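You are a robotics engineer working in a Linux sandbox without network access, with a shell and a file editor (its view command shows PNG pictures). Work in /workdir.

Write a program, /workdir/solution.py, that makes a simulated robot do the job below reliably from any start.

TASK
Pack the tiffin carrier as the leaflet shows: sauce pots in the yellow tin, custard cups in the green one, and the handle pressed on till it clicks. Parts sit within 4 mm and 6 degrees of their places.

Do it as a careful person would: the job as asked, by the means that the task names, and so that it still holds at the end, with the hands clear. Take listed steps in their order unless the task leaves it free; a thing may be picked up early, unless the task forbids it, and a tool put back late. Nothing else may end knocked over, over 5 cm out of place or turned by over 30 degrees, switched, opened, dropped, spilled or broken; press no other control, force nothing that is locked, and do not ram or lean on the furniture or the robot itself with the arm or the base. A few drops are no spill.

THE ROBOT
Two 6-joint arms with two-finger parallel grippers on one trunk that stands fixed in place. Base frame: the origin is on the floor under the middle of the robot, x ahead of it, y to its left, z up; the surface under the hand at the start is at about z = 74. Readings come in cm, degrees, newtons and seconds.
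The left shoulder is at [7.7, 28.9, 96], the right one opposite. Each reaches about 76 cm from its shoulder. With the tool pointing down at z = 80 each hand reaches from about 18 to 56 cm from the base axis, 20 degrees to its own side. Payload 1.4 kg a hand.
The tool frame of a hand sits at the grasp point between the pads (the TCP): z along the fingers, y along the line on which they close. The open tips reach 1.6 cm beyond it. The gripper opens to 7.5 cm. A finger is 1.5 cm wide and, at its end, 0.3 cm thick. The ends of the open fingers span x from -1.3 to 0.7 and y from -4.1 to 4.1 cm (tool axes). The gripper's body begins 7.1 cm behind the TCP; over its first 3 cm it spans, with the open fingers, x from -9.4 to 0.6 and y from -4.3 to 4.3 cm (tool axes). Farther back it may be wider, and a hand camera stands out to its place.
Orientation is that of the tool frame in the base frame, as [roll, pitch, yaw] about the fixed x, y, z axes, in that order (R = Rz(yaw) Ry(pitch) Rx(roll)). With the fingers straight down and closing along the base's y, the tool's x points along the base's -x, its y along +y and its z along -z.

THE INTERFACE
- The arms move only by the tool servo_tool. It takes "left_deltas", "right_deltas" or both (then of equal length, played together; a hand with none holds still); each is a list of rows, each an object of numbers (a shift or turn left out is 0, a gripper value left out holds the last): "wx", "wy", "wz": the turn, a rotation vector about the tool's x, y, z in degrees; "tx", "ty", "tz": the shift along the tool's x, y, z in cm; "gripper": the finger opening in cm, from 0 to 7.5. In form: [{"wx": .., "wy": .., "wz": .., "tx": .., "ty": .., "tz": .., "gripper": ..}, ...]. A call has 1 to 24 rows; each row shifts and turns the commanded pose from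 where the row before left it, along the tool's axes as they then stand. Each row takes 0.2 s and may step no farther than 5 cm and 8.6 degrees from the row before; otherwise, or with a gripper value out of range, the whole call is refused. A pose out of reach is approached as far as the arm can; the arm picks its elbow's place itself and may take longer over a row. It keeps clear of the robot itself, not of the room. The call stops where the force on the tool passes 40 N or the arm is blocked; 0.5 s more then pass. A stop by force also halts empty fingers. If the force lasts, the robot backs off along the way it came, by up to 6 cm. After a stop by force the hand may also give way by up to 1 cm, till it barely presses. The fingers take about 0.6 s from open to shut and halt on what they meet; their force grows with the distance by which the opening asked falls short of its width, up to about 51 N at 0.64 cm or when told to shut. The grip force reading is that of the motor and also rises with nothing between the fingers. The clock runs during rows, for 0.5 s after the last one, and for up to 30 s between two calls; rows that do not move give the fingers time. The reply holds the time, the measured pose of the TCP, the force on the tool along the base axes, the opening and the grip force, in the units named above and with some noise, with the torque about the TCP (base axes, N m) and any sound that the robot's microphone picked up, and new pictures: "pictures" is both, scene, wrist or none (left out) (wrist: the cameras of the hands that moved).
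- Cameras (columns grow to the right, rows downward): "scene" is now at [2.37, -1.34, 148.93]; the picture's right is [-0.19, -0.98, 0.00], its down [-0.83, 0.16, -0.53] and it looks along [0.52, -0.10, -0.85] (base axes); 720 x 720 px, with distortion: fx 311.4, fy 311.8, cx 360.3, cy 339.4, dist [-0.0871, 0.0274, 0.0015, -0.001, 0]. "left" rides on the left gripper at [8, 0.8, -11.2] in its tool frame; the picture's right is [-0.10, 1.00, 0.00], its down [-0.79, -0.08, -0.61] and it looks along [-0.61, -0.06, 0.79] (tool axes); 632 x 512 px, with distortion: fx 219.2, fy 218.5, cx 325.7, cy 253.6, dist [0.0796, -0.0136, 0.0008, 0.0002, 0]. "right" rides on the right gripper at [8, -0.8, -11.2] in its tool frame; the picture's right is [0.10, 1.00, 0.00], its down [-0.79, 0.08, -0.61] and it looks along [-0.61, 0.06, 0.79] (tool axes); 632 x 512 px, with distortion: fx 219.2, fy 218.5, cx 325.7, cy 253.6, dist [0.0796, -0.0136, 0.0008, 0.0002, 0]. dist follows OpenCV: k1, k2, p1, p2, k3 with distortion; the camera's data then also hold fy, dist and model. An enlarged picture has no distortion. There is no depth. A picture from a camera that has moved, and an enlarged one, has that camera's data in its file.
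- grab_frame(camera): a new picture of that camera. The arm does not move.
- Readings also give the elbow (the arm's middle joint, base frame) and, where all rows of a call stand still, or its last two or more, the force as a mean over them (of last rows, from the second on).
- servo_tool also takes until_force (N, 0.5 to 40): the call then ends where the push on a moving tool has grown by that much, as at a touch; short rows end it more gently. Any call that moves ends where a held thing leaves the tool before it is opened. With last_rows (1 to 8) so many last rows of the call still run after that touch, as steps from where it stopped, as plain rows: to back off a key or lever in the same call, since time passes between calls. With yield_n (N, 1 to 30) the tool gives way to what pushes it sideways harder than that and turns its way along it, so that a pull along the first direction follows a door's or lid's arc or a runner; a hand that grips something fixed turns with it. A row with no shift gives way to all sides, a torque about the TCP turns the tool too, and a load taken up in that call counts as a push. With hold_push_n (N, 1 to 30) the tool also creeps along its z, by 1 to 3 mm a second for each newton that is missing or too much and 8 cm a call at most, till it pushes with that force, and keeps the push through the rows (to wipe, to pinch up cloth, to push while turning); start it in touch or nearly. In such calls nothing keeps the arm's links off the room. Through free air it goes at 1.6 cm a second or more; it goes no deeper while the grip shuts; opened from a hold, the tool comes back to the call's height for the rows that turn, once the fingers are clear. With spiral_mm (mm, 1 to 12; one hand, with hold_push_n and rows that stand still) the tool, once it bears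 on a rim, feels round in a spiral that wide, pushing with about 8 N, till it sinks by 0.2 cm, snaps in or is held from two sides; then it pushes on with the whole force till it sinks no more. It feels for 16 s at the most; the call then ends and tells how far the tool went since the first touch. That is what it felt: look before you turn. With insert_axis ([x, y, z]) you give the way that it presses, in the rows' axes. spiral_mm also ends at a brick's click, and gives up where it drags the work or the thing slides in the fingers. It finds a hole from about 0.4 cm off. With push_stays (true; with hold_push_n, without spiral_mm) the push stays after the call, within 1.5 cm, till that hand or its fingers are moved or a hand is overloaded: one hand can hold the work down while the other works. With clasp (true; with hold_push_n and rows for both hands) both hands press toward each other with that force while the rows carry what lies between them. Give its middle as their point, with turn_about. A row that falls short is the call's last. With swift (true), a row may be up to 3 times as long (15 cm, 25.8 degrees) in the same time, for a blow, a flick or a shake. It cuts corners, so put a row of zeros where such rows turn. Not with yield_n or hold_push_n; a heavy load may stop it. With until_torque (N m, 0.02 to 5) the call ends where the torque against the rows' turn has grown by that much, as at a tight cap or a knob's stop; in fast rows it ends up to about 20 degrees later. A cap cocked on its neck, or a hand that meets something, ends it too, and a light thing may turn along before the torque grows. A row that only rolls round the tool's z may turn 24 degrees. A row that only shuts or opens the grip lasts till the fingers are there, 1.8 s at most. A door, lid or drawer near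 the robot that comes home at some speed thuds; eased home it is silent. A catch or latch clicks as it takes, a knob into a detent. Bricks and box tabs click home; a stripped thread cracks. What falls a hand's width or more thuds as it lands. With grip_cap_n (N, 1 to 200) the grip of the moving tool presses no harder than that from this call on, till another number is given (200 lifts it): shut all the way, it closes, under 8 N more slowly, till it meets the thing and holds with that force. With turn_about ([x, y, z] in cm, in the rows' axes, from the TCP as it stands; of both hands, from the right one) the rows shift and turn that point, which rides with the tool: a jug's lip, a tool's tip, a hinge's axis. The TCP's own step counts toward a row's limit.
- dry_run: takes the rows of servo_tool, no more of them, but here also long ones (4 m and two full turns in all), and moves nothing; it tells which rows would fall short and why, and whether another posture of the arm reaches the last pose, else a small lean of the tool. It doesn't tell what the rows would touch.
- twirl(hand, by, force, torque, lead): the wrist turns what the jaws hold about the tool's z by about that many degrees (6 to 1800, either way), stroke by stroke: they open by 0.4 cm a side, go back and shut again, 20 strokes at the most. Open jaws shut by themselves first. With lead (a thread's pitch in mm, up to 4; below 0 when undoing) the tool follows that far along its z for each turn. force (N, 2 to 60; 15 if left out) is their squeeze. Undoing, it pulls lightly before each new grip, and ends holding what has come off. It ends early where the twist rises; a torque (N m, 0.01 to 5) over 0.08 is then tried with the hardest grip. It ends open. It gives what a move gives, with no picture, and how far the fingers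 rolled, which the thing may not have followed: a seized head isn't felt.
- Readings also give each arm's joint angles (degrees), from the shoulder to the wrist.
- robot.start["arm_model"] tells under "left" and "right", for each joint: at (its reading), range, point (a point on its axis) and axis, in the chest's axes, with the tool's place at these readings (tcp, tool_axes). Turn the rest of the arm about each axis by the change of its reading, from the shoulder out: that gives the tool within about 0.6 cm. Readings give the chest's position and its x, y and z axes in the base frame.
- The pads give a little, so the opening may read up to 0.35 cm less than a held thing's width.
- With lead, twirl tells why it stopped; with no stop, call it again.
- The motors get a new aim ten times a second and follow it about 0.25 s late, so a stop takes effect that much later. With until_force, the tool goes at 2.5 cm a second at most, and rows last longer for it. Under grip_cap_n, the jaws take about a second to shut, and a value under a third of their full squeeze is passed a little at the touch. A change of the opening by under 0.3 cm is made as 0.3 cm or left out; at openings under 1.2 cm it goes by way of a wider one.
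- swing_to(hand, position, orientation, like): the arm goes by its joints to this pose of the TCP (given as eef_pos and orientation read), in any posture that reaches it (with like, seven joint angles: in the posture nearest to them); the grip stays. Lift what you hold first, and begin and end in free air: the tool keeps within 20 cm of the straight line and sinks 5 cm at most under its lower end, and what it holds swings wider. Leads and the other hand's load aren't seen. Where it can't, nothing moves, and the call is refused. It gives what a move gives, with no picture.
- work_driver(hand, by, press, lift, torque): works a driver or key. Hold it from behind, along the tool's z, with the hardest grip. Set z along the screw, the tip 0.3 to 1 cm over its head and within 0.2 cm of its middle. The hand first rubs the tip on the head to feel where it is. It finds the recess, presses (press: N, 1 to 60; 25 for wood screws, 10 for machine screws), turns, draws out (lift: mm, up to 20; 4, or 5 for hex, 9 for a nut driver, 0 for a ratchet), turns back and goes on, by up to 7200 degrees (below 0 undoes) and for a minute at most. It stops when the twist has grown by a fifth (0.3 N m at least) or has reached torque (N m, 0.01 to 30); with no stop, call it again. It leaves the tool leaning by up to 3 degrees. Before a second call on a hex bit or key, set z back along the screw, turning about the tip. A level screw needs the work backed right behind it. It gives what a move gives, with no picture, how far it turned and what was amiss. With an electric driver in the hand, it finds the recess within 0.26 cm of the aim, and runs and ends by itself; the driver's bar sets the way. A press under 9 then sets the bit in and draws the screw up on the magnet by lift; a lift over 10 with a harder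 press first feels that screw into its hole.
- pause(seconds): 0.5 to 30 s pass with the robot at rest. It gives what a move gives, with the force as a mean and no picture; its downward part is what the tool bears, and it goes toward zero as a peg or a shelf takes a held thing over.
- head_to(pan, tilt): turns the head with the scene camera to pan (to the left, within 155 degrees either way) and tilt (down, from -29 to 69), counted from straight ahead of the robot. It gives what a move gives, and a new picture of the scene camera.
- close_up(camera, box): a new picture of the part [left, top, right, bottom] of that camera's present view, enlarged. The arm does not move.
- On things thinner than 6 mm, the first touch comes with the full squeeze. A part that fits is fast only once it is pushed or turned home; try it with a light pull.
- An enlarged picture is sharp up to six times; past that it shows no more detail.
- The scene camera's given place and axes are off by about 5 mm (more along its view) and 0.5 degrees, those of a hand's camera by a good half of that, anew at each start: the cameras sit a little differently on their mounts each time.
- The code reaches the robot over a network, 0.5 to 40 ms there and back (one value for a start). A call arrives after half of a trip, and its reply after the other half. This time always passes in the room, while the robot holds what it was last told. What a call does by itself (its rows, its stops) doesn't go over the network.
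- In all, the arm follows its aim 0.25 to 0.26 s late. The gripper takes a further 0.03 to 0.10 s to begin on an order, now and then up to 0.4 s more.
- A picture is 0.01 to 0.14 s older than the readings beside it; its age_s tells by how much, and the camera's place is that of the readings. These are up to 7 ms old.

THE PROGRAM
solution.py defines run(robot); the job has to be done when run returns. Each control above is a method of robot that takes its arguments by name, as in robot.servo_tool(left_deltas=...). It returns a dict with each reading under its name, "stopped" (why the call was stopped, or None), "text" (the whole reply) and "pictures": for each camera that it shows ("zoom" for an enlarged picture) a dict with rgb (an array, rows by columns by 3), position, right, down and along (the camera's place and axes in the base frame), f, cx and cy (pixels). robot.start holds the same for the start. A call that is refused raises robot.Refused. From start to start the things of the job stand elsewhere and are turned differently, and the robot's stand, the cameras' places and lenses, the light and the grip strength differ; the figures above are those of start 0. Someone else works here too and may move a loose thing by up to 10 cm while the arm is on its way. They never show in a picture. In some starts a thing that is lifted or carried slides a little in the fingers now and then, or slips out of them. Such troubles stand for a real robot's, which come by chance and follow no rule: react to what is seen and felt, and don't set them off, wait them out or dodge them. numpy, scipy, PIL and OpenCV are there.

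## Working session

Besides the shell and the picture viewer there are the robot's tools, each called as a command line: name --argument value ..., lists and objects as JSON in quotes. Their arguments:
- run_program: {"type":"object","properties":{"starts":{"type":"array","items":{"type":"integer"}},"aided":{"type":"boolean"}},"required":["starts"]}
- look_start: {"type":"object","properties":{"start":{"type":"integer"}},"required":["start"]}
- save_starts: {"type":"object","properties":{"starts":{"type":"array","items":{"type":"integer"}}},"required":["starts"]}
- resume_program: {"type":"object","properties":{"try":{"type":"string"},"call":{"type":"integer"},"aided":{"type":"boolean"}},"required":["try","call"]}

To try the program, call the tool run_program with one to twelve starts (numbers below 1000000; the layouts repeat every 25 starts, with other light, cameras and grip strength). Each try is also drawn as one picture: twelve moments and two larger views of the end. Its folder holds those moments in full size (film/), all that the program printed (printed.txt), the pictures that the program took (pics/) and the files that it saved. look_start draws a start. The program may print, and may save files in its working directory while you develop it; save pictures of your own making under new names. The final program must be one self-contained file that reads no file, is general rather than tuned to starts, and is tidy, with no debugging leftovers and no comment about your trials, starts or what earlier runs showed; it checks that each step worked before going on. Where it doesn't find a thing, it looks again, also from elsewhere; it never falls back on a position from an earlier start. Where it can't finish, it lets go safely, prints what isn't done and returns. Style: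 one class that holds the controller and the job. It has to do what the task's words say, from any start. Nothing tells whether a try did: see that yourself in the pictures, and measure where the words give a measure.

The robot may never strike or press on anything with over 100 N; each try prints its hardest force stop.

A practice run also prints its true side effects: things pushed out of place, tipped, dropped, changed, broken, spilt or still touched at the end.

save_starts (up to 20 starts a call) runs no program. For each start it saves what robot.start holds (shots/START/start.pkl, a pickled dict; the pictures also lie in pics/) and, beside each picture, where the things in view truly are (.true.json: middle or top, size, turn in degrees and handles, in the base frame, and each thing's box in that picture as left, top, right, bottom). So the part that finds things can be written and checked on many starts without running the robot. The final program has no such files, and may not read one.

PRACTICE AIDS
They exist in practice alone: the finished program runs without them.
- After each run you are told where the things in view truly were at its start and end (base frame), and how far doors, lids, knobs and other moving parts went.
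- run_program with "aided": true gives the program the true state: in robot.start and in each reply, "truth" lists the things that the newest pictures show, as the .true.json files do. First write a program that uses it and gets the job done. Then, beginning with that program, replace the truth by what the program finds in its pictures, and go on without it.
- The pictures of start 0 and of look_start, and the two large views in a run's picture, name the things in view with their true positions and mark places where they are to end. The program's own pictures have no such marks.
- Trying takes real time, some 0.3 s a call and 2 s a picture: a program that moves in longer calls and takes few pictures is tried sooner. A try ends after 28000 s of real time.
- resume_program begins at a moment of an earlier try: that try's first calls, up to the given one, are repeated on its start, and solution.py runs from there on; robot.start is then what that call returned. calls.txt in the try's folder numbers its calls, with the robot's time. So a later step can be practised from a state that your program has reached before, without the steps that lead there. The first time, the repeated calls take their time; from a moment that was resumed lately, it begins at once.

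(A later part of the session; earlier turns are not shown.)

```bash
cd /workdir; cat src/5_seeing.py
```

```text
    # ------------------------------------------------------------ looking

    def close_up(self, camera, box):
        return self.robot.close_up(camera=camera, box=[int(edge) for edge in box])["pictures"]["zoom"]

    def camera_pose(self, camera):
        if camera in SIDE:
            return self.tool(camera) @ self.arms[camera]["mount"]
        return self.levelling @ picture_pose(self.lenses["scene"])

    def view(self, camera, points, margin):
        """A close-up that shows these world points and a margin around them."""
        lens, place = self.lenses[camera], self.camera_pose(camera)
        seen = apply(inv(place), points)
        size = np.array(lens["rgb"].shape[1::-1])
        uv = np.clip(pixels(lens, np.c_[np.clip(seen[:, :2] / seen[:, 2:], -1.4, 1.4), np.ones(len(seen))]), 0, size)
        span = uv.max(0) - uv.min(0) + 2 * margin * lens["f"] / np.median(seen[:, 2])
        half = size * np.clip((span / size).max(), 1 / 4 if camera in SIDE else 1 / 6, 0.95) / 2
        middle = np.clip((uv.min(0) + uv.max(0)) / 2, half, size - half)
        return view_of(self.close_up(camera, np.r_[middle - half, middle + half]), camera, place)

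    def table_view(self):
        """The whole table as the scene camera sees it."""
        corners = [[x, y, self.table + z] for x, z in ((19, 0), (74, 8), (55, 22)) for y in (-68, -10, 52)]
        uv = pixels(self.lenses["scene"], apply(inv(self.camera_pose("scene")), np.array(corners)))
        size = self.lenses["scene"]["rgb"].shape[1]
        low, high = np.maximum(uv.min(0), 0), np.minimum(uv.max(0), size - 1)
        side = int(high[1] - low[1])
        lefts = np.linspace(low[0], high[0] - side, math.ceil((high[0] - low[0]) / side))
        pictures = [self.close_up("scene", [left, low[1], left + side, low[1] + side]) for left in lefts]
        return view_of(stitch(pictures), "scene", self.camera_pose("scene"))

    def blockers(self, name):
        """Whatever may hide the named thing."""
        found = [(self.body(hand, self.reply[hand + "_opening"]), self.tool(hand)) for hand in SIDE]
        found += [(self.shapes["link"], link) for hand in SIDE for link in link_poses(hand, self.read_joints(hand))]
        found += [(self.model(other), place) for other, place in self.standing(name)]
        if self.held and self.held["name"] != name:
            found.append((self.model(self.held["name"]), self.held_pose()))
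        return found

    def exposure(self, hand, tool, name, place):
        """The share of a part's upper half that a hand's camera, at a tool pose, sees past the other things."""
        model, eye = self.model(name), (tool @ self.arms[hand]["mount"])[:3, 3]
        points = apply(place, model["cloud"][::len(model["cloud"]) // 24])
        points = points[points[:, 2] > apply(place, model["centre"])[2]]
        return np.mean(unhidden(eye, points, [(self.model(other), there) for other, there in self.standing(name)]))

    def held_pose(self):
        return self.tool(self.held["hand"]) @ self.held["hold"]

    def match(self, view, name, guess, spread, radius, tries=20):
        """The best fit of a thing within a radius of a guess: pose, quality and information."""
        return best_fit(view, self.model(name), guess, spread, radius, self.blockers(name), tries)

    def quality(self, view, name, place):
        """How well a thing fits the view at just this pose."""
        return fit(view, self.model(name), place, [0.003] * 3 + [0.03] * 3, self.blockers(name), (3, 3))[1]

    def calibrate_camera(self, hand):
        """Finds how a hand's camera sits on its mount, from the outline of the fingers."""
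        arm = self.arms[hand]
        for opening in (4.0, 6.0, 2.5):
            self.set_opening(hand, opening)
            fingers = finger_outline(self.reply[hand + "_opening"])
            view = view_of(self.close_up(hand, [205, 175, 445, 369]), hand, arm["mount"])
            start = slide(view, fingers, np.eye(4), 0.8)
            place, quality, _ = fit(view, fingers, np.eye(4), [0.3] * 3 + [0.2] * 3, start=start)
            if quality > 0.5:
                arm["mount"] = inv(place) @ arm["mount"]
                return

    def learn(self, hand, miss, information, point):
        """Updates a hand's joint errors from how far off it was seen to be at a world point (a Kalman step)."""
        arm, q = self.arms[hand], self.read_joints(hand)
        if arm["seen at"] is not None:
            moved = norm(q - arm["seen at"])
            drift = min(moved, 0.15) + min(0.012 * moved, 0.8)
            arm["covariance"] = arm["covariance"] + np.diag([drift] * 6 + [drift / 6] * 3) ** 2
        arm["seen at"] = q
        jacobian = np.c_[self.jacobian(hand, apply(inv(self.tool(hand)), point)), np.eye(6, 3)]
        floor = np.diag([0.04] * 3 + [0.3] * 3) ** 2
        information = np.linalg.solve(np.eye(6) + information / 6 @ floor, information / 6)
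        arm["covariance"] = inv(inv(arm["covariance"]) + jacobian.T @ information @ jacobian)
        arm["error"] = arm["error"] + arm["covariance"] @ jacobian.T @ information @ miss

    def sight(self, hand, name, radius, view=None):
        """Finds a standing thing with a hand's camera and learns from it where the hand truly is."""
        model, place = self.model(name), self.places[name]
        view = view or self.view(hand, apply(place, model["cloud"]), radius)
        seen, quality, information = self.match(view, name, place, [radius] * 3 + [2 * radius] * 3, radius)
        miss = change(seen, place, model["centre"])
        if quality < 0.5 or norm(miss[:3]) > 1.5 * radius:
            return False
        self.learn(hand, miss, information, apply(place, model["centre"]))
        return True

    def check_hold(self):
        """Measures how the held part lies in the fingers; the old measure stands unless a new one fits better."""
        hand, name = self.held["hand"], self.held["name"]
        if self.exposure(hand, self.tool(hand), name, self.held_pose()) < 0.5:
            return
        view = self.view(hand, apply(self.held_pose(), self.model(name)["cloud"]), 2.0)
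        seen = self.held_pose()
        quality = self.quality(view, name, seen) if self.held["measured"] else 0.0
        for enough, spread, radius in ((0.75, [0.7] * 3 + [5] * 3, 1.2), (0.6, [1.5] * 3 + [12] * 3, 2.5)):
            if quality < enough:
                slid = self.match(view, name, self.held_pose(), spread, radius)
                seen, quality = slid[:2] if slid[1] > quality + 0.08 else (seen, quality)
        if quality < 0.42:
            raise RuntimeError(f"the {name} does not lie in the fingers as it should")
        self.held.update(hold=inv(self.tool(hand)) @ seen, measured=True)

    def sight_held(self, view):
        """Finds the held part in a scene view and learns from it where the hand truly is."""
        name, expected = self.held["name"], self.held_pose()
        centre = self.model(name)["centre"]
        seen, quality, information = self.match(view, name, expected, [0.7] * 3 + [2] * 3, 1.2)
        if quality > 0.55:
            self.learn(self.held["hand"], change(expected, seen, centre), information, apply(expected, centre))
        return quality > 0.55

    # ------------------------------------------------------------ surveying the table

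    def on_plane(self, view, point, height):
        """Where the ray from the view's camera through a point meets a height above the table."""
        eye = view["camera"][:3, 3]
        return eye + (point - eye) * (self.table + height - eye[2]) / (point[..., 2:] - eye[2])

    def top_view(self, view):
        """The view laid out on the table's plane, with each pixel's colour against the table's."""
        grid = np.stack(np.meshgrid(np.arange(16, 82, CELL), np.arange(-80, 62, CELL), [self.table],
                                    indexing="ij"), -1)[:, :, 0]
        uv = pixels(view, apply(inv(view["camera"]), grid))
        shown = ((uv > 0) & (uv < view["image"].shape[1::-1])).all(-1)
        image = sample(view["image"], uv)
        middle = shown & (abs(grid[..., 0] - 46) < 16) & (abs(grid[..., 1] + 5) < 50)
        wood = np.median(image[middle if middle.any() else shown], axis=0)
        return {"grid": grid, "image": image, "wood": wood, "tint": self.tint(image, wood), "shown": shown}

    @staticmethod
    def tint(rgb, wood):
        """Red over green, green over blue and brightness, as logarithms and against the table's."""
        ratio = np.log((rgb + 8) / (wood + 8))
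        return np.stack([ratio[..., 0] - ratio[..., 1], ratio[..., 1] - ratio[..., 2], ratio.mean(-1)], -1)

    def unexplained(self, view, top):
        """The pixels of a top view that show none of the known things."""
        free = top["shown"].astype(np.uint8)
        for name, place in self.standing("peg board"):
            for piece in self.model(name)["pieces"]:
                cells = (self.on_plane(view, apply(place, piece), 0) - top["grid"][0, 0])[:, 1::-1] / CELL
                hull = cv2.convexHull(np.round(cells).astype(np.int32))
                cv2.fillConvexPoly(free, hull, 0)
                cv2.polylines(free, [hull], True, 0, 7)
        return free > 0

    def looks_like(self, view, top, name, place):
        """Whether the colour of a large round thing at a pose is that of the named one."""
        if name == "frame" and self.packed:
            return True
        height = 1.0 if name == "lid" else BASE_TOP
        points = apply(place, hoops(5.52, (2, 3, 4)) if name in TINS else hoops(4, [height]))
        points = points[in_sight(view, points, [(self.model(name), place)] + self.blockers(name))]
        if len(points) < 5:
            return False
        rgb = sample(view["image"], pixels(view, apply(inv(view["camera"]), points))[None])[0]
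        red, yellow, bright = np.median(self.tint(rgb, top["wood"]), axis=0)
        if name not in TINS:
            return red < -0.1 and bright > 0.2
        return name == ("yellow tin" if yellow > 0.27 and red > -0.3 else "green tin" if yellow > -0.12 else "blue tin")

    def resting_fit(self, view, name, guess, tries):
        """Fits a thing that stands on the table."""
        guess, spread = shift([*guess[:2, 3], self.table]) @ turn(Z, yaw(guess)), [1, 1, 0.05, 0.1, 0.1, 10]
        return self.match(view, name, guess, spread, 1.0, tries)[:2]

    def find_large(self, view, top, names):
        """Looks for the frame, the tins or the lid; a circle of their size in the top view may be a rim or a base."""
        tops = {"rice tin": 4.9, "tin": 4.9, "lid": 0.87}
        tops["frame"] = max([BASE_TOP] + [place[2, 3] + tops[KIND[name]] for name, place in self.packed.items()
                                          if KIND[name] in tops])
        free = cv2.dilate(self.unexplained(view, top).astype(np.uint8), np.ones((15, 15), np.uint8))
        for cell in peaks(circle_score(top["image"], 5.53 / CELL) * free, 5.53 / CELL, 7):
            found = []
            for name, height in [(name, height) for name in names if name not in self.places
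                                 for height in {tops[KIND[name]], BASE_TOP}]:
                guess = shift(self.on_plane(view, top["grid"][cell], height) - Z * height)
                if name != "lid":
                    guess = max((guess @ turn(Z, angle) for angle in range(0, 360 if self.packed else 180, 4)),
                                key=lambda place: agreement(view, self.model(name), place))
                place, quality = self.resting_fit(view, name, guess, 2)
                if quality > 0.62 and self.looks_like(view, top, name, place):
                    found.append((quality, name, place))
            if found:
                _, name, place = max(found, key=lambda entry: entry[0])
                self.places[name] = place

    def find_small(self, view, top, name):
        """Looks by its colour for a pot or cup, which may stand either way up or lie on its side."""
        red, bright = top["tint"][..., 0], top["tint"][..., 2]
        colour = red > 0.15 if KIND[name] == "pot" else (red < -0.1) & (bright > 0.2) & ~self.wide_pale(view, top)
        colour = np.float32(colour & self.unexplained(view, top) & self.on_table(top))
        score = cv2.GaussianBlur(colour, (0, 0), 8) - cv2.GaussianBlur(colour, (0, 0), 24)
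        ways = [(0, 0, 0.2), (0, 0, 1), (0, 180, 1)]
        ways += itertools.product(range(0, 360, 20), ON_ITS_SIDE[KIND[name]], [1])
        for cell in (cell for cell in peaks(score, 3 / CELL, 5) if score[cell] > 0.2):
            spot = self.on_plane(view, top["grid"][cell], 1.5) - 1.5 * Z
            near, least = self.view(view["name"], spot + hoops(3, (0, 3)), 1.5), 0.58
            for heading, tilt, slack in ways:
                guess, spread = resting(self.model(name), spot, heading, tilt), [1, 1, 0.05, slack, slack, 10]
                place, quality, _ = self.match(near, name, guess, spread, 1.0, 2 if tilt else 12)
                if quality - 0.05 * bool(tilt) > least:
                    self.places[name], least = place, quality - 0.05 * bool(tilt)
                if least > 0.8:
                    break
            if name in self.places:
                return

    @staticmethod
    def templates(evidence, top, strokes, width, angles):
        """The likeliest poses on the table's plane of a figure, drawn in strokes of a width, in the evidence."""
        evidence, scores = cv2.resize(evidence.astype(np.float32), None, fx=0.5, fy=0.5), []
        for angle in angles:
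            figure = np.zeros((81, 81), np.float32)
            for stroke in strokes:
                cells = apply(turn(Z, angle), np.c_[stroke, np.zeros(len(stroke))])[:, 1::-1] / 0.3 + 40
                cv2.polylines(figure, [np.round(cells).astype(np.int32)], False, 1, round(width / 0.3))
            figure = cv2.GaussianBlur(figure, (0, 0), 1) - cv2.GaussianBlur(figure, (0, 0), 3 + width)
            scores.append(cv2.filter2D(evidence, -1, figure, borderType=cv2.BORDER_CONSTANT))
        best = np.argmax(scores, axis=0)
        return [shift(top["grid"][2 * row, 2 * column]) @ turn(Z, angles[best[row, column]])
                for row, column in peaks(np.max(scores, axis=0), 20, 4)]

    def on_table(self, top):
        x, y = top["grid"][..., 0], top["grid"][..., 1]
        return (x > self.edges["near"] + 0.5) & (y > self.edges["right"] + 0.5) & (y < self.edges["left"])

    def find_handle(self, view, top):
        """Looks for the handle by its bright metal, lying on its side, leaning or standing."""
        pale, bright = (cv2.morphologyEx(channel, cv2.MORPH_TOPHAT, np.ones((15, 15), np.uint8))
                        for channel in (-top["tint"][..., 0], top["tint"][..., 2]))
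        metal = np.clip(pale - 0.05, 0, 0.2) * np.clip(bright - 0.1, 0, 0.5) * (top["tint"][..., 0] < -0.1)
        metal *= self.unexplained(view, top) & self.on_table(top) & ~self.wide_pale(view, top)
        strokes = [[(-7.7, 0), (7.7, 0)]] + [[(6.8 * s, 0), (6.8 * s, 1.3)] for s in (-1, 1)]
        strokes += [[(5.7 * s, 0), (5.7 * s, -2.8), (4.3 * s, -3.3)] for s in (-1, 1)]
        model, blockers, best = self.model("handle"), self.blockers("handle"), (None, 0.5)
        for spot in self.templates(metal, top, strokes, 0.6, range(0, 360, 5)):
            for flip, (roll, height) in itertools.product((0, 180), ((90, 1.0), (90, 1.8), (125, 2.8), (0, 2.0))):
                bar = pose(spot[:3, :3], self.on_plane(view, spot[:3, 3], height + 0.4) - 0.4 * Z)
                guess = bar @ turn(Z, flip) @ turn(X, roll) @ shift(-1.5 * Z)
                start = slide(view, model, guess, 1.2, blockers)
                place, quality, _ = fit(view, model, guess, [1, 1, 0.5, 5, 5, 8], blockers, start=start)
                if quality > best[1] and not self.at_frame("handle", place):
                    best = place, quality
        if best[0] is not None:
            self.places["handle"] = self.lying_fit(view["name"], best[0])[0]

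    def lying_fit(self, camera, guess):
        """Fits the handle in a close-up; it may lean on other things but cannot reach below the table."""
        model = self.model("handle")
        view = self.view(camera, apply(guess, model["cloud"]), 1.5)
        guesses = [changed(guess, np.r_[0, 0, 0, roll * guess[:3, 0]], model["centre"]) for roll in (0, -12, 12)]
        place, quality, _ = max((self.match(view, "handle", rolled, [1, 1, 0.3, 5, 5, 8], 1.0, 8)
                                 for rolled in guesses), key=lambda found: found[1])
        points = apply(place, model["cloud"])
        lowest = points[points[:, 2].argmin()]
        return shift(self.on_plane(view, lowest, max(lowest[2] - self.table, 0)) - lowest) @ place, quality

    def find_board(self, view, top):
        """Looks for the peg board, which is yellower and lighter than the table."""
        evidence = np.clip(top["tint"][..., 1] + 0.4 * top["tint"][..., 2], -0.1, 0.4) * (top["tint"][..., 0] > -0.15)
        evidence *= self.unexplained(view, top) & self.on_table(top)
        found = [self.resting_fit(view, "peg board", pose(spot[:3, :3], self.on_plane(view, spot[:3, 3], 1) - Z), 4)
                 for spot in self.templates(evidence, top, [[(-6.5, 0), (6.5, 0)]], 4.5, range(0, 180, 5))]
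        place, quality = max(found, key=lambda entry: entry[1])
        if quality > 0.62:
            self.places["peg board"] = place

    def wide_pale(self, view, top):
        """The pixels of wide pale surfaces that are none of the parts: the leaflet, the floor and the walls."""
        pale = (top["tint"][..., 0] < -0.15) & (top["tint"][..., 2] > 0.35) & self.unexplained(view, top)
        pale = cv2.morphologyEx(pale.astype(np.uint8), cv2.MORPH_CLOSE, np.ones((5, 5), np.uint8))
        _, labels, stats, _ = cv2.connectedComponentsWithStats(pale)
        wide = (stats[labels, cv2.CC_STAT_AREA] > 2500) & (labels > 0)
        return cv2.dilate(wide.astype(np.uint8), np.ones((5, 5))) > 0

    def find_room(self, view, top):
        """Finds the table's near and side edges, and the foot of the leaflet that stands behind the parts."""
        xs, ys = top["grid"][:, 0, 0], top["grid"][0, :, 1]
        inside = np.array([place[:2, 3] for _, place in self.standing()] + [[35, -50], [35, 35]])
        low, high = inside.min(0) - 2, inside.max(0) + 2
        profiles = np.median(top["tint"][:, abs(ys + 10) < 55], axis=1), np.median(top["tint"][xs > 32], axis=0)
        x_steps, y_steps = (along[:-6][abs(tint[:-6] - tint[6:]) @ [2, 2, 1] > 0.25]
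                            for along, tint in zip((xs, ys), profiles))
        self.edges = {"near": x_steps[x_steps < low[0]].max(initial=xs[0]),
                      "right": y_steps[y_steps < low[1]].max(initial=ys[0]),
                      "left": y_steps[y_steps > high[1]].min(initial=ys[-1])}
        pale = self.wide_pale(view, top) & (top["grid"][..., 0] > 55) & self.on_table(top)
        feet = np.array([top["grid"][pale[:, column].argmax(), column] for column in range(0, pale.shape[1], 7)
                         if pale[:, column].any()]).reshape(-1, 3)
        self.backdrop = np.vstack([feet + [0.3 * z, 0, z] for z in np.arange(0, 26, 1.5)])

    def level(self):
        """Takes the tilt out of the scene camera's pose and finds the table's height, from the standing parts."""
        found = []
        for name in ("frame", *TINS):
            if name in self.places:
                view = self.view("scene", apply(self.places[name], self.model(name)["cloud"]), 1.0)
                place, quality, _ = self.match(view, name, self.places[name], [1.5] * 3 + [1] * 3, 1.0)
                if quality > 0.7:
                    found.append(place)
        if len(found) > 1:
            up = unit(np.median([place[:3, 2] for place in found], axis=0))
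            eye = self.camera_pose("scene")[:3, 3]
            self.levelling = shift(eye) @ turn(np.cross(up, Z), math.degrees(1)) @ shift(-eye)
            self.table = np.median([(self.levelling @ place)[2, 3] for place in found])

    def detect(self, view):
        """Looks in a view for the things whose places are not known."""
        top = self.top_view(view)
        large = [name for name in self.missing() if name in ("frame", *TINS, "lid")]
        if large:
            self.find_large(view, top, large)
        if not len(self.backdrop):
            self.find_room(view, top)
        for name in self.missing():
            if KIND[name] in HOLDER:
                self.find_small(view, top, name)
        if "handle" in self.missing():
            self.find_handle(view, top)
        if "peg board" in self.missing():
            self.find_board(view, top)

    def missing(self):
        return [name for name in KIND if name not in self.places and name not in self.packed]
```

```bash
cd /workdir; cat src/7_job.py
```

```text
    # ------------------------------------------------------------ handling the parts

    def look_poses(self, hand, point, heights):
        """Clear tool poses from which a hand's camera sees a point of the table."""
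        way, cloud = point - shoulder(hand), self.cloud()
        heading = math.degrees(math.atan2(way[1], way[0]))
        for tilt, height in itertools.product((5, 20, 35), heights):
            tool = shift(point) @ pinch(0, 0, 0, heading, tilt) @ shift(-height * Z)
            body = self.body(hand, self.arms[hand]["opening"])
            room = min(self.clearance(hand, body, tool, cloud), *self.room_gaps(body, tool))
            if self.strain(hand, tool) < 1.2 and room >= 3:
                yield tool

    def meet(self, hand):
        """Before a hand's first grasp, learns its errors from a look at a large part, from a safe height."""
        if self.arms[hand]["seen at"] is not None:
            return
        self.calibrate_camera(hand)
        large = [(norm(place[:3, 3] - shoulder(hand)) + 15 * (name not in TINS), name)
                 for name, place in self.standing() if name in (*TINS, "frame", "lid")]
        for _, name in sorted(large):
            tool = next(self.look_poses(hand, self.places[name][:3, 3], (15, 20, 26)), None)
            if tool is not None:
                self.travel(hand, tool, 3.0)
                if self.sight(hand, name, 4.0):
                    return
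        raise RuntimeError(f"the {hand} hand's camera finds none of the parts")

    def search(self, name):
        """Looks with the hands' cameras for a thing that the scene camera does not see, first behind the frame."""
        spots = [np.array([x, y, self.table]) for x in (56, 34) for y in (-22, 2, -46, 26)]
        if "frame" in self.places:
            spots.insert(0, self.places["frame"][:3, 3] + 11 * X)
        for spot in spots:
            hand = "left" if spot[1] > 0 else "right"
            tool = next(self.look_poses(hand, spot, (26, 21, 16)), None)
            if tool is None:
                continue
            self.park("right" if hand == "left" else "left")
            self.meet(hand)
            self.travel(hand, tool, 3.0)
            self.detect(self.view(hand, spot + hoops(14, [0]), 1.0))
            if name in self.places:
                self.park(hand)
                return
        raise RuntimeError(f"the {name} is nowhere to be seen")

    def reach_for(self, hand, name, tool, way):
        """Puts the open fingers around a part, guided by the hand's camera."""
        back = way["back"]
        clear = self.depth(name, way["place"], tool, back)
        self.set_opening(hand, way["opening"])
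        self.travel(hand, shift(back * (clear + 2.5)) @ tool)
        inside = self.at_frame(name, way["place"]) or self.exposure(hand, tool, name, way["place"]) < 0.5
        for distance, radius in ((clear + 0.5, 1.5), (0.4, 0.8)):
            if not (self.sight(hand, name, radius) or inside and self.sight(hand, "frame", radius)):
                if not inside:
                    del self.places[name]
                raise RuntimeError(f"the {name} is not where it was")
            if radius > 1:
                self.settle(hand, shift(back * distance) @ tool, 0.25)
            else:
                self.go_straight(hand, shift(back * distance) @ tool, 0.6)
        self.sight(hand, name, 0.8)
        self.settle(hand, tool, 0.2)
        if norm(change(self.tool(hand), tool)[:3]) > 0.7:
            raise RuntimeError(f"the fingers do not come to rest around the {name}")

    def take(self, hand, name, grasp, way):
        """Grips a part, lifts it free and measures how it lies in the fingers."""
        place = way["place"]
        self.reach_for(hand, name, place @ grasp["tool"], way)
        self.sounds = ""
        hold = inv(self.tool(hand)) @ place
        self.held = {"hand": hand, "name": name, "grasp": grasp, "hold": hold, "measured": False}
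        del self.places[name]
        self.servo(hand, [{"gripper": 0}, {}, {}], grip_cap_n=grasp["force"])
        self.arms[hand]["opening"] = self.reply[hand + "_opening"]
        self.go_straight(hand, shift(Z * self.rise(name, place)) @ self.tool(hand), 0.5)
        self.check_hold()

    def frame_view(self):
        points = apply(self.places["frame"], self.model("frame")["cloud"])
        if self.held:
            points = np.vstack([points, apply(self.held_pose(), self.model(self.held["name"])["cloud"])])
        return self.view("scene", points, 1.5)

    def refit_frame(self, view):
        """Measures the frame anew; while a hand hides part of it, the old measure stands unless it fits worse."""
        old = self.quality(view, "frame", self.places["frame"]) if self.held else 0.0
        place, quality = self.resting_fit(view, "frame", self.places["frame"], 8)
        if quality > max(0.5, old + 0.08):
            self.places["frame"] = place
        return max(quality, old) > 0.5

    def locate(self):
        """Measures the held part against the frame with two cameras; returns whether the hand's one saw the frame."""
        hand, scene = self.held["hand"], self.frame_view()
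        found = self.refit_frame(scene)
        self.check_hold()
        sighted = self.sight(hand, "frame", 0.8) or found and self.sight(hand, "frame", 2.0)
        if not (sighted or found):
            raise RuntimeError("the frame is not where it was")
        self.sight_held(scene)
        return sighted

    def misses(self, slot):
        """The ways from both ends of the held part to where they are at a pose against the frame."""
        ends = np.outer((-0.8, 0.8), self.model(self.held["name"])["size"] * X) + Z * self.mouth()
        return apply(self.places["frame"] @ slot, ends) - apply(self.held_pose(), ends)

    def align(self, slot, tolerance):
        """Brings the held part to a pose against the frame."""
        hand, name = self.held["hand"], self.held["name"]
        for attempt in range(9):
            sure = self.locate() or name not in SEATS
            tool = self.places["frame"] @ slot @ inv(self.held["hold"])
            if gap(self.body(hand, self.arms[hand]["opening"]), tool, self.cloud()) < -0.2:
                raise RuntimeError(f"the {name} has slid too far in the fingers")
            if sure and norm(self.misses(slot) * [1, 1, 0.5], axis=1).max() < tolerance * (1 + attempt / 5):
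                return
            self.settle(hand, tool, 0.7 * tolerance)
        raise RuntimeError(f"the {name} does not come into line with its place")

    def sink(self, goal):
        """Lowers the held part to a pose, and on by as much as friction has held the arm back."""
        hand = self.held["hand"]
        self.go_straight(hand, goal @ inv(self.held["hold"]), 0.4)
        short = (self.held_pose() - goal)[2, 3]
        if short > 0.25:
            self.go_straight(hand, shift(-short * Z) @ self.tool(hand), 0.4)

    def wiggle(self, goal):
        """Lowers the held part to a pose; while it is caught, wiggles it with a growing push, then eases off."""
        hand, hold = self.held["hand"], self.held["hold"]
        lead, way = self.arms[hand]["aim"] - self.read_joints(hand), self.arms[hand]["way"]
        self.go_straight(hand, goal @ inv(hold), 0.4)
        for stroke in range(12):
            short = (self.held_pose() - goal)[2, 3]
            if short < 0.45:
                break
            step = np.r_[apply(turn(Z, 137 * stroke), 0.15 * X) + (short - 0.3) * Z, 1.5 * (-1) ** stroke * Z]
            self.go_straight(hand, changed(goal, step) @ inv(hold), 0.15)
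        if stroke:
            self.aim(hand, np.linspace(self.arms[hand]["aim"], self.read_joints(hand) + lead, 4)[1:])
            self.arms[hand]["way"] = way

    def thread(self, slot):
        """Starts a held tin or the handle on the rods' tips; where it stays caught, lifts it and aims anew."""
        hand, name = self.held["hand"], self.held["name"]
        height = ROD_TOP + 0.4 - self.mouth() - slot[2, 3]
        started = shift(Z * max(height - 2, 0.1)) @ slot
        for _ in range(3):
            self.align(shift(Z * height) @ slot, 0.12)
            self.wiggle(self.places["frame"] @ started)
            self.locate()
            misses = self.misses(started)
            if norm(misses[:, :2], axis=1).max() < 0.55 and misses[:, 2].min() > -0.75:
                return
            self.go_straight(hand, shift(Z * (2.5 + misses[:, 2].max())) @ self.tool(hand), 0.5)
        raise RuntimeError(f"the {name} does not go onto the rods")

    def let_go(self, way):
        """Opens the fingers and draws them back."""
        hand, name, place = self.held["hand"], self.held["name"], self.held_pose()
        self.places[name], self.held = place, None
        self.set_opening(hand, way["opening"])
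        tool = self.tool(hand)
        self.go_straight(hand, shift(way["back"] * (self.depth(name, place, tool, way["back"]) + 2)) @ tool, 0.6)

    def leave(self, goals):
        """Sets the held part down at one of the goals, lets go and draws back."""
        hand, name = self.held["hand"], self.held["name"]
        grasp = dict(self.held["grasp"], tool=inv(self.held["hold"]))
        way = self.options(hand, name, goals, {0: grasp}).get(0)
        if way is None:
            raise RuntimeError(f"the {name} lies too askew in the fingers to be put in its place")
        goal = way["place"]
        rise = self.rise(name, goal)
        self.travel(hand, shift(Z * rise) @ goal @ grasp["tool"], 1.2 if name == "frame" else 2.5)
        if self.at_frame(name, goal):
            slot = inv(self.places["frame"]) @ goal
            self.align(shift(Z * rise) @ slot, 0.35)
            if name in (*TINS, "handle"):
                self.thread(slot)
            else:
                self.align(shift(Z * (0.9 if name == "lid" else 0.15)) @ slot, 0.12)
            if name in (*TINS, "lid"):
                self.sink(self.places["frame"] @ slot)
            elif name == "handle":  # rid of the weight, a narrowly opened hand would spring up and lift it off again
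                self.push(hand, self.arms[hand]["aim"], np.zeros(3), -HANDLE_WEIGHT * Z)
                way["opening"] += 1
            self.daring = 0.0
        else:
            with contextlib.suppress(RuntimeError):
                self.check_hold()
            self.settle(hand, shift(Z * 0.8) @ goal @ inv(self.held["hold"]), 0.25)
            self.sink(goal)
        self.let_go(way)

    def carry(self, name, goals):
        """Moves a part to one of the goals or, on its way there, to a free spot."""
        hand, grasp, way, goals = self.plan(name, goals)
        self.meet(hand)
        self.take(hand, name, grasp, way)
        self.leave(goals)

    def put_aside(self):
        """Sets the held part down on the nearest free spot of the table."""
        hand, name, here = self.held["hand"], self.held["name"], self.held_pose()
        if self.at_frame(name, here):
            self.go_straight(hand, shift(Z * self.rise(name, here)) @ self.tool(hand), 0.6)
        try:
            self.check_hold()
        except RuntimeError:
            if self.reply[hand + "_opening"] < 0.4 * self.held["grasp"]["width"]:
                self.held = None
                return
        spots = self.free_spots(name, lambda spot: norm(spot - here[:3, 3]) / 8)
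        goals = [place for _, spot in spots[:24:4] for place in self.stances(name, spot, tipped(here))]
        if name == "handle" and abs(self.held["hold"][2, 2]) > 0.7:
            goals = [shift(spot) @ turn(Z, angle) for _, spot in spots[:24:4] for angle in range(0, 180, 30)]
        self.leave(goals)

    def set_down(self):
        """The last resort for a held part: lowers it until it touches what is under it, and lets go."""
        hand, grasp = self.held["hand"], self.held["grasp"]
        height = apply(self.held_pose(), self.model(self.held["name"])["cloud"])[:, 2].min() - self.table
        with contextlib.suppress(RuntimeError):
            self.go_straight(hand, shift(-height * Z) @ self.tool(hand), 0.5, until_force=12)
        if self.held:
            self.let_go({"opening": grasp["width"] + 2 * grasp["play"], "back": Z})

    def press(self):
        """Grips the resting handle from above and presses it down, harder and harder, until it clicks."""
        self.unbook("handle")
        hand, grasp, way = self.pressing_grasp()
        self.meet(hand)
        self.reach_for(hand, "handle", way["place"] @ grasp["tool"], way)
        self.servo(hand, [{"gripper": 0}, {}, {}], grip_cap_n=grasp["force"])
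        start, rest = self.tool(hand), self.arms[hand]["aim"]
        grip = apply(inv(start) @ way["place"], Z * GRIP_Z)
        try:
            for force in np.arange(4, 31, 3):
                drift = change(start, self.tool(hand))[:2]
                if self.clicked() or norm(drift) > 1.0:
                    break
                self.push(hand, rest, grip, np.r_[-4 * drift, -force])
        finally:
            self.aim(hand, np.linspace(self.arms[hand]["aim"], rest, 7)[1:])
            self.set_opening(hand, way["opening"] + 1)
            self.go_straight(hand, shift(4 * way["back"]) @ self.tool(hand), 0.6)
        if not self.clicked():
            raise RuntimeError("the handle did not click")

    def clicked(self):
        return "snap" in self.sounds or "click" in self.sounds

    def clear_hands(self):
        for way_down in (self.put_aside, self.put_aside, self.set_down):
            if self.held:
                self.attempt(way_down)
        for hand in SIDE:
            self.park(hand)

    # ------------------------------------------------------------ the job

    def survey(self):
        """Brings the places of all things up to date; one that shows nowhere else is taken to be hidden."""
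        for name, place in self.standing():
            if self.at_frame(name, place):
                self.book(name, inv(self.places["frame"]) @ place)
        view, hidden_places = self.table_view(), {}
        for name, place in self.standing():
            if KIND[name] in HOLDER and lean(place) > 8:
                del self.places[name]
                continue
            found, quality = (self.lying_fit("scene", place) if name == "handle"
                              else self.resting_fit(view, name, place, 4))
            if quality > 0.55:
                self.places[name] = found
                continue
            del self.places[name]
            if name != "frame" or quality > 0.3:
                hidden_places[name] = place
        self.detect(view)
        self.places = {**hidden_places, **self.places}

    def find_in_frame(self, view, name):
        """Looks for a part in and around the places where it belongs, and books it as it lies; returns its slot."""
        frame, slots = self.places["frame"], self.slots(name)
        searches = [(slots, [0.5, 0.5, 0.04, 3, 3, 5], 1.0, 0.53), (slots, [1.5] * 3 + [12] * 3, 2.5, 0.6)]
        if name == "handle":
            toppled = [slots[0] @ shift(Z) @ turn(Z, angle) @ turn(X, roll) @ shift(-2.9 * Z)
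                       for angle in range(-30, 31, 12) for roll in (-125, -95, 95, 125)]
            searches.append((toppled, [1.5, 1.5, 0.7, 10, 10, 8], 4.0, 0.6))
        for guesses, spread, radius, enough in searches:
            place, quality, _ = max((self.match(view, name, frame @ guess, spread, radius) for guess in guesses),
                                    key=lambda found: found[1])
            if quality > enough and self.at_frame(name, place):
                self.book(name, inv(frame) @ place)
                return min(slots, key=lambda slot: norm((self.packed[name] - slot)[:3, 3]))
        return None

    def measure_play(self, view):
        """Finds the frame by its own edges and books its load anew, since a touch shifts tins on the rods."""
        packed, frame = self.packed, self.places["frame"]
        for name in packed:
            self.unbook(name)
        own, quality = self.resting_fit(view, "frame", frame, 8)
        way = (inv(frame) @ own)[:3, 3] * [1, 1, 0]
        moved = shift(way) if quality > 0.45 and norm(way) < 3 * LUG_PLAY else np.eye(4)
        self.places["frame"] = frame @ moved
        for name, place in packed.items():
            self.book(name, inv(moved) @ place)

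    def verify(self, view, name):
        """Measures how a part sits in the frame and in its tin; one that sits badly no longer counts as packed."""
        self.unbook(name)
        self.refit_frame(view)
        if name != "handle":
            self.measure_play(view)
        slot = self.find_in_frame(view, name)
        if slot is None:
            del self.places[name]
            raise RuntimeError(f"the {name} is not in the carrier")
        found, tries = self.packed[name], [attempt[0] for attempt in self.attempts]
        offset = change(slot, found, self.model(name)["centre"])[:3]
        half_play = self.packed[HOLDER[KIND[name]]][:3, 3] * [0.5, 0.5, 0] if KIND[name] in HOLDER else 0.0
        distance = max(norm(offset + half_play), norm(offset - half_play))
        strict = name != "handle" and tries[-1:] == [name] and tries.count(name) <= 3
        most_distance = 0.3 if strict and name not in SEATS else 0.35
        most_lean = 1.2 if strict and name in SEATS else 3.5
        if distance < most_distance and lean(found) < most_lean or name == "handle" and self.clicked():
            if name in TINS:
                self.book(name, shift(np.clip(offset, -LUG_PLAY, LUG_PLAY) * [1, 1, 0]) @ slot)
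            else:
                self.book(name, shift(slot[:3, 3] + offset * [1, 1, 0]) @ turn(Z, yaw(found)))
        else:
            self.unbook(name)

    def inspect(self):
        """Checks the uppermost parts in the frame, and whether a lost part has fallen into it."""
        view = self.frame_view()
        for name in self.undone()[:1]:
            if name in self.missing() and any(attempt[0] == name for attempt in self.attempts):
                self.find_in_frame(view, name)
        top = STEPS[max([-1] + [STEPS.index(name) for name in self.packed])]
        for name in [name for name in self.packed if name == top or KIND[name] == KIND[top] in HOLDER]:
            self.verify(view, name)
        self.refit_frame(view)

    def prepare(self):
        """Takes both arms out of the way and levels the scene camera, which voids what was measured before."""
        self.reply = self.robot.head_to(pan=-12, tilt=58)
        self.lenses["scene"] = self.reply["pictures"]["scene"]
        for hand in SIDE:
            tool = self.tool(hand)
            up = self.lift(hand, tool, max(0.0, self.table + 27 - tool[2, 3])) or [self.read_joints(hand)]
            self.follow(hand, up + self.sweep(hand, up[-1], PARKED))
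        self.survey()
        self.level()
        self.places, self.backdrop = {}, np.zeros((0, 3))

    def explore(self):
        """Looks for every part before anything is moved, so that the arms know what to keep clear of."""
        self.survey()
        for name in ("frame", *STEPS):
            if name not in self.places:
                self.search(name)

    def undone(self):
        steps = [name for name in STEPS if name not in self.packed]
        return steps or ([] if self.clicked() else ["the handle's click"])

    def advance(self):
        """Looks at how things stand and does the next thing that is to be done."""
        self.clear_hands()
        self.survey()
        if "frame" not in self.places:
            self.search("frame")
        self.inspect()
        if "handle" in self.packed:
            if not self.clicked():
                self.press()
            return
        name = self.undone()[0]
        if name not in self.places:
            self.search(name)
        goals = [] if self.packed or self.at_frame(name, self.places[name]) else self.frame_goals()
        if goals:
            self.carry("frame", goals[:1])
        elif KIND[name] in HOLDER and tipped(self.places[name]):
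            self.carry(name, self.righting_goals(name))
        else:
            self.carry(name, [self.places["frame"] @ slot for slot in self.slots(name)])

    def attempt(self, step):
        """Whether a step went through."""
        try:
            step()
            return True
        except (RuntimeError, ValueError, LookupError, cv2.error, self.robot.Refused) as trouble:
            print(f"Trouble: {trouble}")
            return False

    def run(self):
        troubles, ready = [], self.attempt(self.prepare) or self.attempt(self.prepare)
        if ready:
            self.attempt(self.explore)
        for _ in range(70 if ready else 0):
            if not self.undone() or troubles.count(self.undone()[0]) > 10:
                break
            if not self.attempt(self.advance):
                troubles += self.undone()[:1]
        self.attempt(self.clear_hands)
        print("Not done: " + ", ".join(self.undone()) if self.undone() else "The tiffin carrier is packed.")


def run(robot):
    TiffinPacker(robot).run()
```

```bash
cd /workdir; cat src/6_planning.py; cat dev/dbg.py; cat dev/seats.py; cat dev/ed.py
```

```text
    # ------------------------------------------------------------ choosing grasps and places

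    def slots(self, name):
        """The poses, against the frame, where a part belongs; pots and cups go half way with their tin's play."""
        if name == "lid":
            return [shift([*self.packed["green tin"][:2, 3], SEATS[name]])]
        if name in SEATS:
            return [shift(Z * SEATS[name])]
        middle = self.packed[HOLDER[KIND[name]]][:3, 3] * [0.5, 0.5, 1]
        slots = [shift(middle + [s * SLOT_X, 0, TIN_FLOOR]) for s in (-1, 1)]
        others = [*self.packed.values(), *(inv(self.places["frame"]) @ place for _, place in self.standing(name))]
        return [slot for slot in slots if all(norm((slot - other)[:3, 3]) > 1.5 for other in others)]

    def stances(self, name, spot, tilt):
        """The poses in which a part may be left on a spot of the table, tipped by so much; the handle also flat."""
        if name == "handle":
            rolls = ON_ITS_SIDE[name] + (tilt,) * bool(tilt > 95)
            return [resting(self.model(name), spot, angle, roll, X) for roll in rolls for angle in range(0, 360, 45)]
        if KIND[name] in HOLDER and tilt:
            return [resting(self.model(name), spot, angle, tilt) for angle in range(0, 360, 30 if tilt < 150 else 360)]
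        step = 30 if len(self.model(name)["turns"]) == 2 else 180
        return [shift(spot) @ turn(Z, angle) for angle in range(0, 180, step)]

    def at_frame(self, name, place):
        """Whether a part at this pose is on, in or over the frame."""
        return name != "frame" and "frame" in self.places and norm(
            apply(place, self.model(name)["centre"])[:2] - self.places["frame"][:2, 3]) < 5.0

    def rise(self, name, place):
        """How far a part has to go straight up from a place before it is free."""
        if not self.at_frame(name, place):
            return 1.5 if name == "frame" else 3.0
        top = ROD_TOP
        if KIND[name] in HOLDER:
            top = max([0] + [self.packed[tin][2, 3] + TIN_RIM for tin in TINS if tin in self.packed])
        return max(1.5, self.table + top + 1.2 - (apply(place, self.model(name)["cloud"])[:, 2].min()))

    def depth(self, name, place, tool, back):
        """How far a tool has to draw back along a direction before its fingertips are clear of a part."""
        return max(0, (apply(place, self.model(name)["cloud"]) @ back).max() - apply(tool, 1.6 * Z) @ back)

    def strain(self, hand, tool):
        """A cost that grows as a pose takes the arm near its limits."""
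        q = self.joints(hand, tool)
        if q is None:
            return math.inf
        slack, room = np.minimum(q - JOINT_MIN, JOINT_MAX - q), self.own_gap(hand, q)
        if slack.min() < 2.5 or room < 0.8:
            return math.inf
        twist = ((q[4] - 90) / 60) ** 2 + (q[5] / 170) ** 2
        limits = 2 * (np.maximum(1 - slack / [10, 10, 35, 12, 25, 16], 0) ** 2).sum()
        return limits + twist + (max(STRETCHED - q[2], 0) / 8) ** 2 + max(2.5 - room, 0) ** 2

    def access(self, hand, name, place, grasp, cloud):
        """How to get at a part at a place with a grasp: cost, the fingers' opening and the direction to draw back."""
        tool, rise = place @ grasp["tool"], self.rise(name, place)
        best, least_gap = {"cost": math.inf}, (-0.1 if self.held or self.at_frame(name, place) else 0.25) - self.daring
        level_jaws = abs(tool[2, 1]) < 0.35
        if tool[2, 2] > 0.1 or KIND[name] in HOLDER and (tool[2, 2] > -0.3 or not level_jaws):
            return best
        strain = max(self.strain(hand, shift(Z * z) @ tool) for z in (-0.5, 0, rise))
        if strain == math.inf:
            return best
        strain += 8 * max(0.6 - self.exposure(hand, tool, name, place), 0)
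        if self.held:
            strain += abs(self.joints(hand, tool) - self.read_joints(hand))[4:].sum() / 150
        own = apply(place, self.model(name)["cloud"])
        for play, penalty in ((grasp["play"], 0), (grasp["play"] / 2, 5 if self.held else 0.8)):
            body = self.body(hand, grasp["width"] + 2 * play)
            floor, wall = self.room_gaps(body, tool)
            if floor < least_gap - (0.45 if name == "handle" else 0.1) or wall < 1 or penalty + strain > best["cost"]:
                break
            lifted = min(self.clearance(hand, jaws, shift(Z * z) @ tool, cloud)
                         for jaws in (body, self.body(hand, grasp["width"]))
                         for z in np.linspace(0, rise, 2 + int(rise / 2.5)))
            for back in [Z] * int(level_jaws) + [-tool[:3, 2]] if lifted > least_gap else ():
                way = [shift(back * d) @ tool for d in np.linspace(0, self.depth(name, place, tool, back) + 2.5, 5)]
                tight = min(lifted, *(self.clearance(hand, body, step, cloud) for step in way[1:]))
                if tight > least_gap and min(gap(body, step, own) for step in way[:-1]) > 0.05:
                    cost = (max(strain, self.strain(hand, way[-1])) + 2 * max(1.8 - tight, 0) ** 2
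                            + 8 * max(0.5 - tight, 0) + 4 * max(0.5 - floor, 0) + penalty + grasp["cost"] / 2)
                    if cost < best["cost"]:
                        best = {"cost": cost, "place": place, "opening": grasp["width"] + 2 * play, "back": back}
        return best

    def options(self, hand, name, places, grasp_list):
        """For each grasp that works at one of the places, by its index, the best access."""
        found, cloud = {}, self.cloud(name)
        for index, grasp in grasp_list.items():
            best = min((self.access(hand, name, place @ turn(Z, angle), grasp, cloud)
                        for place in places for angle in self.model(name)["turns"]), key=lambda entry: entry["cost"])
            if best["cost"] < math.inf:
                found[index] = best
        return found

    def free_spots(self, name, preference):
        """Points of the table where a part has room, with their costs, the cheapest first."""
        others = self.cloud(name)
        others = others[others[:, 2] < self.table + 8, :2]
        radius = norm(self.model(name)["cloud"][:, :2], axis=1).max()
        tall, spots = self.places.get("frame", np.eye(4))[:2, 3], []
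        for x, y in itertools.product(np.arange(self.edges["near"] + radius + 4, 56, 2), np.arange(-46, 30, 2.0)):
            room = norm(others - [x, y], axis=1).min() - radius
            if room > 0.5:
                crowding = max(5 - room, 0) ** 2 / 6 + max(18 - norm(tall - [x, y]), 0) ** 2 / 16
                spots.append((preference(np.array([x, y, self.table])) + crowding, x, y))
        return [(cost, np.array([x, y, self.table])) for cost, x, y in sorted(spots)]

    def plan(self, name, goals):
        """The cheapest way to bring a part to one of the goals: hand, grasp, how it is taken, and where it is left.

        Where no one grasp serves both ends well, the part is first left on a free spot of the table.
        """
        tilt = tipped(self.places[name])
        righting = KIND[name] in HOLDER and (tilt or tipped(goals[0]))
        grasp_list = dict(enumerate((righting_grasps if righting else grasps)(KIND[name])))
        taking = {hand: self.options(hand, name, [self.places[name]], grasp_list) for hand in SIDE}
        leaving = {hand: self.options(hand, name, goals, grasp_list) for hand in SIDE}

        def cheapest(first, second):
            return min(((first[hand][index]["cost"] + second[hand][index]["cost"]
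                         + self.attempts.count((name, hand, index)), hand, index) for hand in SIDE
                        for index in first[hand] if index in second[hand]), default=(math.inf, None, None))

        least, hand, index = cheapest(taking, leaving)
        best = hand, index, goals
        ends = sum(min((way["cost"] for hand in SIDE for way in found[hand].values()), default=math.inf)
                   for found in (taking, leaving))
        if least > ends + REGRASP_COST + 1:
            spots = self.free_spots(name, lambda spot: sum(max(norm((spot - shoulder(hand))[:2]) - 42, 0) ** 2 / 80
                                                           for hand in SIDE if taking[hand] or hand == "right"))
            stops = [(cost, place) for cost, spot in spots[:40:4] for place in self.stances(name, spot, tilt)]
            for spot_cost, place in stops:
                if ends + spot_cost + REGRASP_COST + 0.5 > least:
                    break
                there = {hand: self.options(hand, name, [place], {index: grasp_list[index] for index in grasp_list
                                                                  if index in taking[hand] or index in leaving[hand]})
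                         for hand in SIDE}
                cost, hand, index = cheapest(taking, there)
                cost += cheapest(there, leaving)[0] + spot_cost + REGRASP_COST
                if cost < least:
                    least, best = cost, (hand, index, [place])
        if least == math.inf:
            self.daring = min(self.daring + 0.2, 0.4)
            raise RuntimeError(f"no grasp brings the {name} to its place")
        hand, index, goals = best
        self.attempts.append((name, hand, index))
        return hand, grasp_list[index], taking[hand][index], goals

    def righting_goals(self, name):
        """Poses on free spots in which a tipped pot or cup is one step nearer to upright."""
        here = self.places[name]
        spots = self.free_spots(name, lambda spot: norm(spot - here[:3, 3]) / 12 + min(
            abs(norm((spot - shoulder(hand))[:2]) - 38) for hand in SIDE) / 4)
        tilt = max(lean(here) - RIGHTING_STEP, 0)
        return [place for _, spot in spots[:20:4] for place in self.stances(name, spot, tilt)]

    def pressing_grasp(self):
        """The hand, grasp and access with which a push down on the resting handle bends the wrist least."""
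        place, cloud, found = self.places["handle"], self.cloud("handle"), []
        for hand, roll, tilt, angle in itertools.product(SIDE, range(-25, 26, 5), (0, 8, 15, 25), (0, 180)):
            grasp = handle_grasp(roll, tilt)
            way = self.access(hand, "handle", place @ turn(Z, angle), grasp, cloud)
            if way["cost"] < math.inf:
                levers = self.jacobian(hand, np.zeros(3), self.joints(hand, way["place"] @ grasp["tool"]))[2, 3:]
                found.append((way["cost"] + 20 * norm(levers) + self.attempts.count(("press", hand)), hand, grasp, way))
        if not found:
            raise RuntimeError("no hand reaches the handle from above")
        _, hand, grasp, way = min(found, key=lambda entry: entry[0])
        self.attempts.append(("press", hand))
        return hand, grasp, way

    def awkwardness(self, frame):
        """How badly a pose of the frame suits the right arm, which wants it at mid reach with the rods abreast."""
        x, y = (frame[:3, 3] - shoulder("right"))[:2]
        azimuth = math.degrees(math.atan2(y, x))
        askew = (yaw(frame) - azimuth) % 180 - 90
        return ((math.hypot(x, y) - 43) / 3.5) ** 2 + (askew / 16) ** 2 + ((azimuth - 28) / 30) ** 2

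    def frame_goals(self):
        """Better poses for the frame, the best first; none if it stands well enough."""
        here, others = self.places["frame"], self.cloud("frame")
        body = body_of([drum(5.5, 0, 6)] + [drum(1.1, 0, 6, s * ROD_X) for s in (-1, 1)])
        found = []
        for azimuth, reach, askew in itertools.product(range(-20, 66, 2), range(35, 51), range(-18, 19, 6)):
            spot = shoulder("right") + apply(turn(Z, azimuth), reach * X)
            place = shift([*spot[:2], self.table]) @ turn(Z, azimuth + 90 + askew)
            room = gap(body, place, others)
            if room > 1.2 and spot[0] > self.edges["near"] + 8:
                found.append((self.awkwardness(place) + (3 - room) ** 2 + norm((place - here)[:2, 3]) / 12, place))
        found.sort(key=lambda entry: entry[0])
        return [place for cost, place in found[:60:6] if cost + 1.0 < self.awkwardness(here)]

import sys,pickle,time; sys.path.insert(0,'/workdir'); sys.path.insert(0,'/workdir/dev')
import tiffin as t, numpy as np, cv2
from vis import sheet
np.set_printoptions(precision=2,suppress=True,linewidth=200)
TRUE={'frame':'carrier frame','first pot':'sauce pot','second pot':'sauce pot','first cup':'custard cup','second cup':'custard cup','lid':'cream lid','handle':'carrier handle'}
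def overlay(view,items,scale=1.0):
    im=cv2.resize(view['image'].clip(0,255).astype(np.uint8),None,fx=scale,fy=scale,interpolation=cv2.INTER_AREA if scale<1 else cv2.INTER_CUBIC)
    for model,place,bl,col in items:
        _,uv,_,_=t.outline(view,model,place,bl)
        for p in (uv+.5)*scale-.5: cv2.circle(im,(int(p[0]*8),int(p[1]*8)),7,col,-1,cv2.LINE_AA,3)
    return im
def versus(p,name,place,truth):
    c=t.apply(place,p.model(name)['centre']);g=[x for x in truth if x['name']==TRUE.get(name,name)]
    if not g: return '%s %s -'%(name,c.round(1))
    g=min(g,key=lambda x:np.linalg.norm(c-x['centre']))
    return '%s %s'%(name,(c-g['centre']).round(1))+(' %.0f'%((t.yaw(place)-g['yaw']+90)%180-90) if len(p.model(name)['turns'])==2 else '')
import json
def loadpic(f):
    d=json.load(open(f[:-4]+'.json'));d['rgb']=cv2.imread(f)[...,::-1].copy();return d

def state(f):
    import gzip
    class R: start=pickle.load(open('/workdir/shots/4/start.pkl','rb'))
    p=t.TiffinPacker(R);d,extra=pickle.load(gzip.open(f));p.__dict__.update(d);p.book('none',None);return p,extra
"""Re-measures, from an unaided run's own pictures, how each part sat against the frame (base axes, cm)."""
from dbg import *
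from replay import replay
import glob,json,sys
from multiprocessing import Pool
def groups(d):
    js=[(z,json.load(open(z))) for z in sorted(glob.glob(d+'/pics/*_zoom.json'))]
    js=[(z,j) for z,j in js if j['position'][2]>140];gs=[];last=-9
    for z,j in js:
        n=int(z.split('/')[-1].split('_')[0])
        if j['f']<1000 and not (gs and gs[-1][-1][2]<1000 and n==last+1): gs.append([(n,z,j['f'])])
        elif gs and n==gs[-1][-1][0]+1: gs[-1].append((n,z,j['f']))
        last=n
    return gs
def one(d):
    p=replay(d);out=[];p.places={'frame':p.places['frame']};rec={}
    for g in groups(d)[2:]:
        view=t.view_of(loadpic(g[-1][1].replace('.json','.png')),'scene',p.camera_pose('scene'))
        if not p.packed:
            tab=t.view_of(t.stitch([loadpic(x[1].replace('.json','.png')) for x in g if x[2]<1000]),'scene',p.camera_pose('scene'))
            old=p.places['frame'];pl,q=p.resting_fit(view,'frame',old,8)
            if q<0.5:
                c=view['camera'];mid=p.on_plane(view,t.apply(c,np.array([(view['image'].shape[1]/2-view['cx'])/view['f'],(view['image'].shape[0]/2-view['cy'])/view['f'],1])),8.)
                best=max((p.resting_fit(view,'frame',t.shift(mid+[dx,0,0])@t.turn(t.Z,a),2) for a in range(0,180,10) for dx in(-1,0,1)),key=lambda x:x[1]);pl,q=best
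            p.places['frame']=pl
        top=[n for n in t.STEPS if n in p.packed][-1:];top=[n for n in t.STEPS if n in p.packed and t.KIND[n]==t.KIND[top[0]]] if top and t.KIND[top[0]] in t.HOLDER else top;nxt=[n for n in t.STEPS if n not in p.packed][:1]
        if nxt and nxt[0].startswith('second'): nxt=nxt+top;top=[]
        elif nxt and top and top[-1].startswith('second'):
            keep=dict(p.packed),dict(p.places)
            if p.find_in_frame(view,nxt[0]) is not None: top=[]
            p.packed,p.places=keep;p.book('none',None)
        for name in top+nxt:
            keep=dict(p.packed),dict(p.places)
            if name in p.packed: p.unbook(name)
            p.refit_frame(view);(name!="handle") and p.measure_play(view);slot=p.find_in_frame(view,name)
            if slot is None: p.packed,p.places=keep;p.book('none',None);continue
            F=p.places['frame'];found=p.packed[name];c=p.model(name)['centre']
            nominal=slot.copy();nominal[:2,3]=[np.sign(slot[0,3])*t.SLOT_X,0] if t.KIND[name] in t.HOLDER else 0
            off=F[:3,:3]@t.change(nominal,found,c)[:3]
            if np.linalg.norm(off)>1.2: p.packed,p.places=keep;p.book('none',None);continue
            rec[name]=(off,t.lean(found))
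            if len(sys.argv)==2: print(g[-1][0],name,off,'lean %.1f'%t.lean(found),'frame',F[:2,3],'%.1f'%t.yaw(F))
            try: p.verify(view,name)
            except RuntimeError: pass
            if name not in p.packed: p.book(name,found)
    return d[-12:]+' yaw %.0f '%t.yaw(p.places['frame'])+' '.join('%s(%.2f,%.2f)'%(n.split()[-1][0] if 'tin' not in n else n[0].upper(),*o[:2]) for n,(o,l) in rec.items())+' | worst %.2f lean %.1f'%(max(np.linalg.norm(o) for n,(o,l) in rec.items() if n!='handle'),max(l for o,l in rec.values()))
def safe(d):
    try: return one(d)
    except Exception as e: return d+' '+repr(e)
if __name__=='__main__':
    with Pool(2) as P:
        for s in P.imap(safe,sys.argv[1:]): print(s,flush=True)
def sub(f,a,b):
    f='/workdir/'+f;s=open(f).read();assert s.count(a)==1,(f,s.count(a),a);open(f,'w').write(s.replace(a,b))
def between(f,a,b,new):
    f='/workdir/'+f;s=open(f).read();i=s.index(a);j=s.index(b,i) if b else len(s);open(f,'w').write(s[:i]+new+s[j:])
G,S,MA,M,V,P,J=['src/%s.py'%n for n in('1_geometry','2_shapes','3_matching','4_motion','5_seeing','6_planning','7_job')]
```

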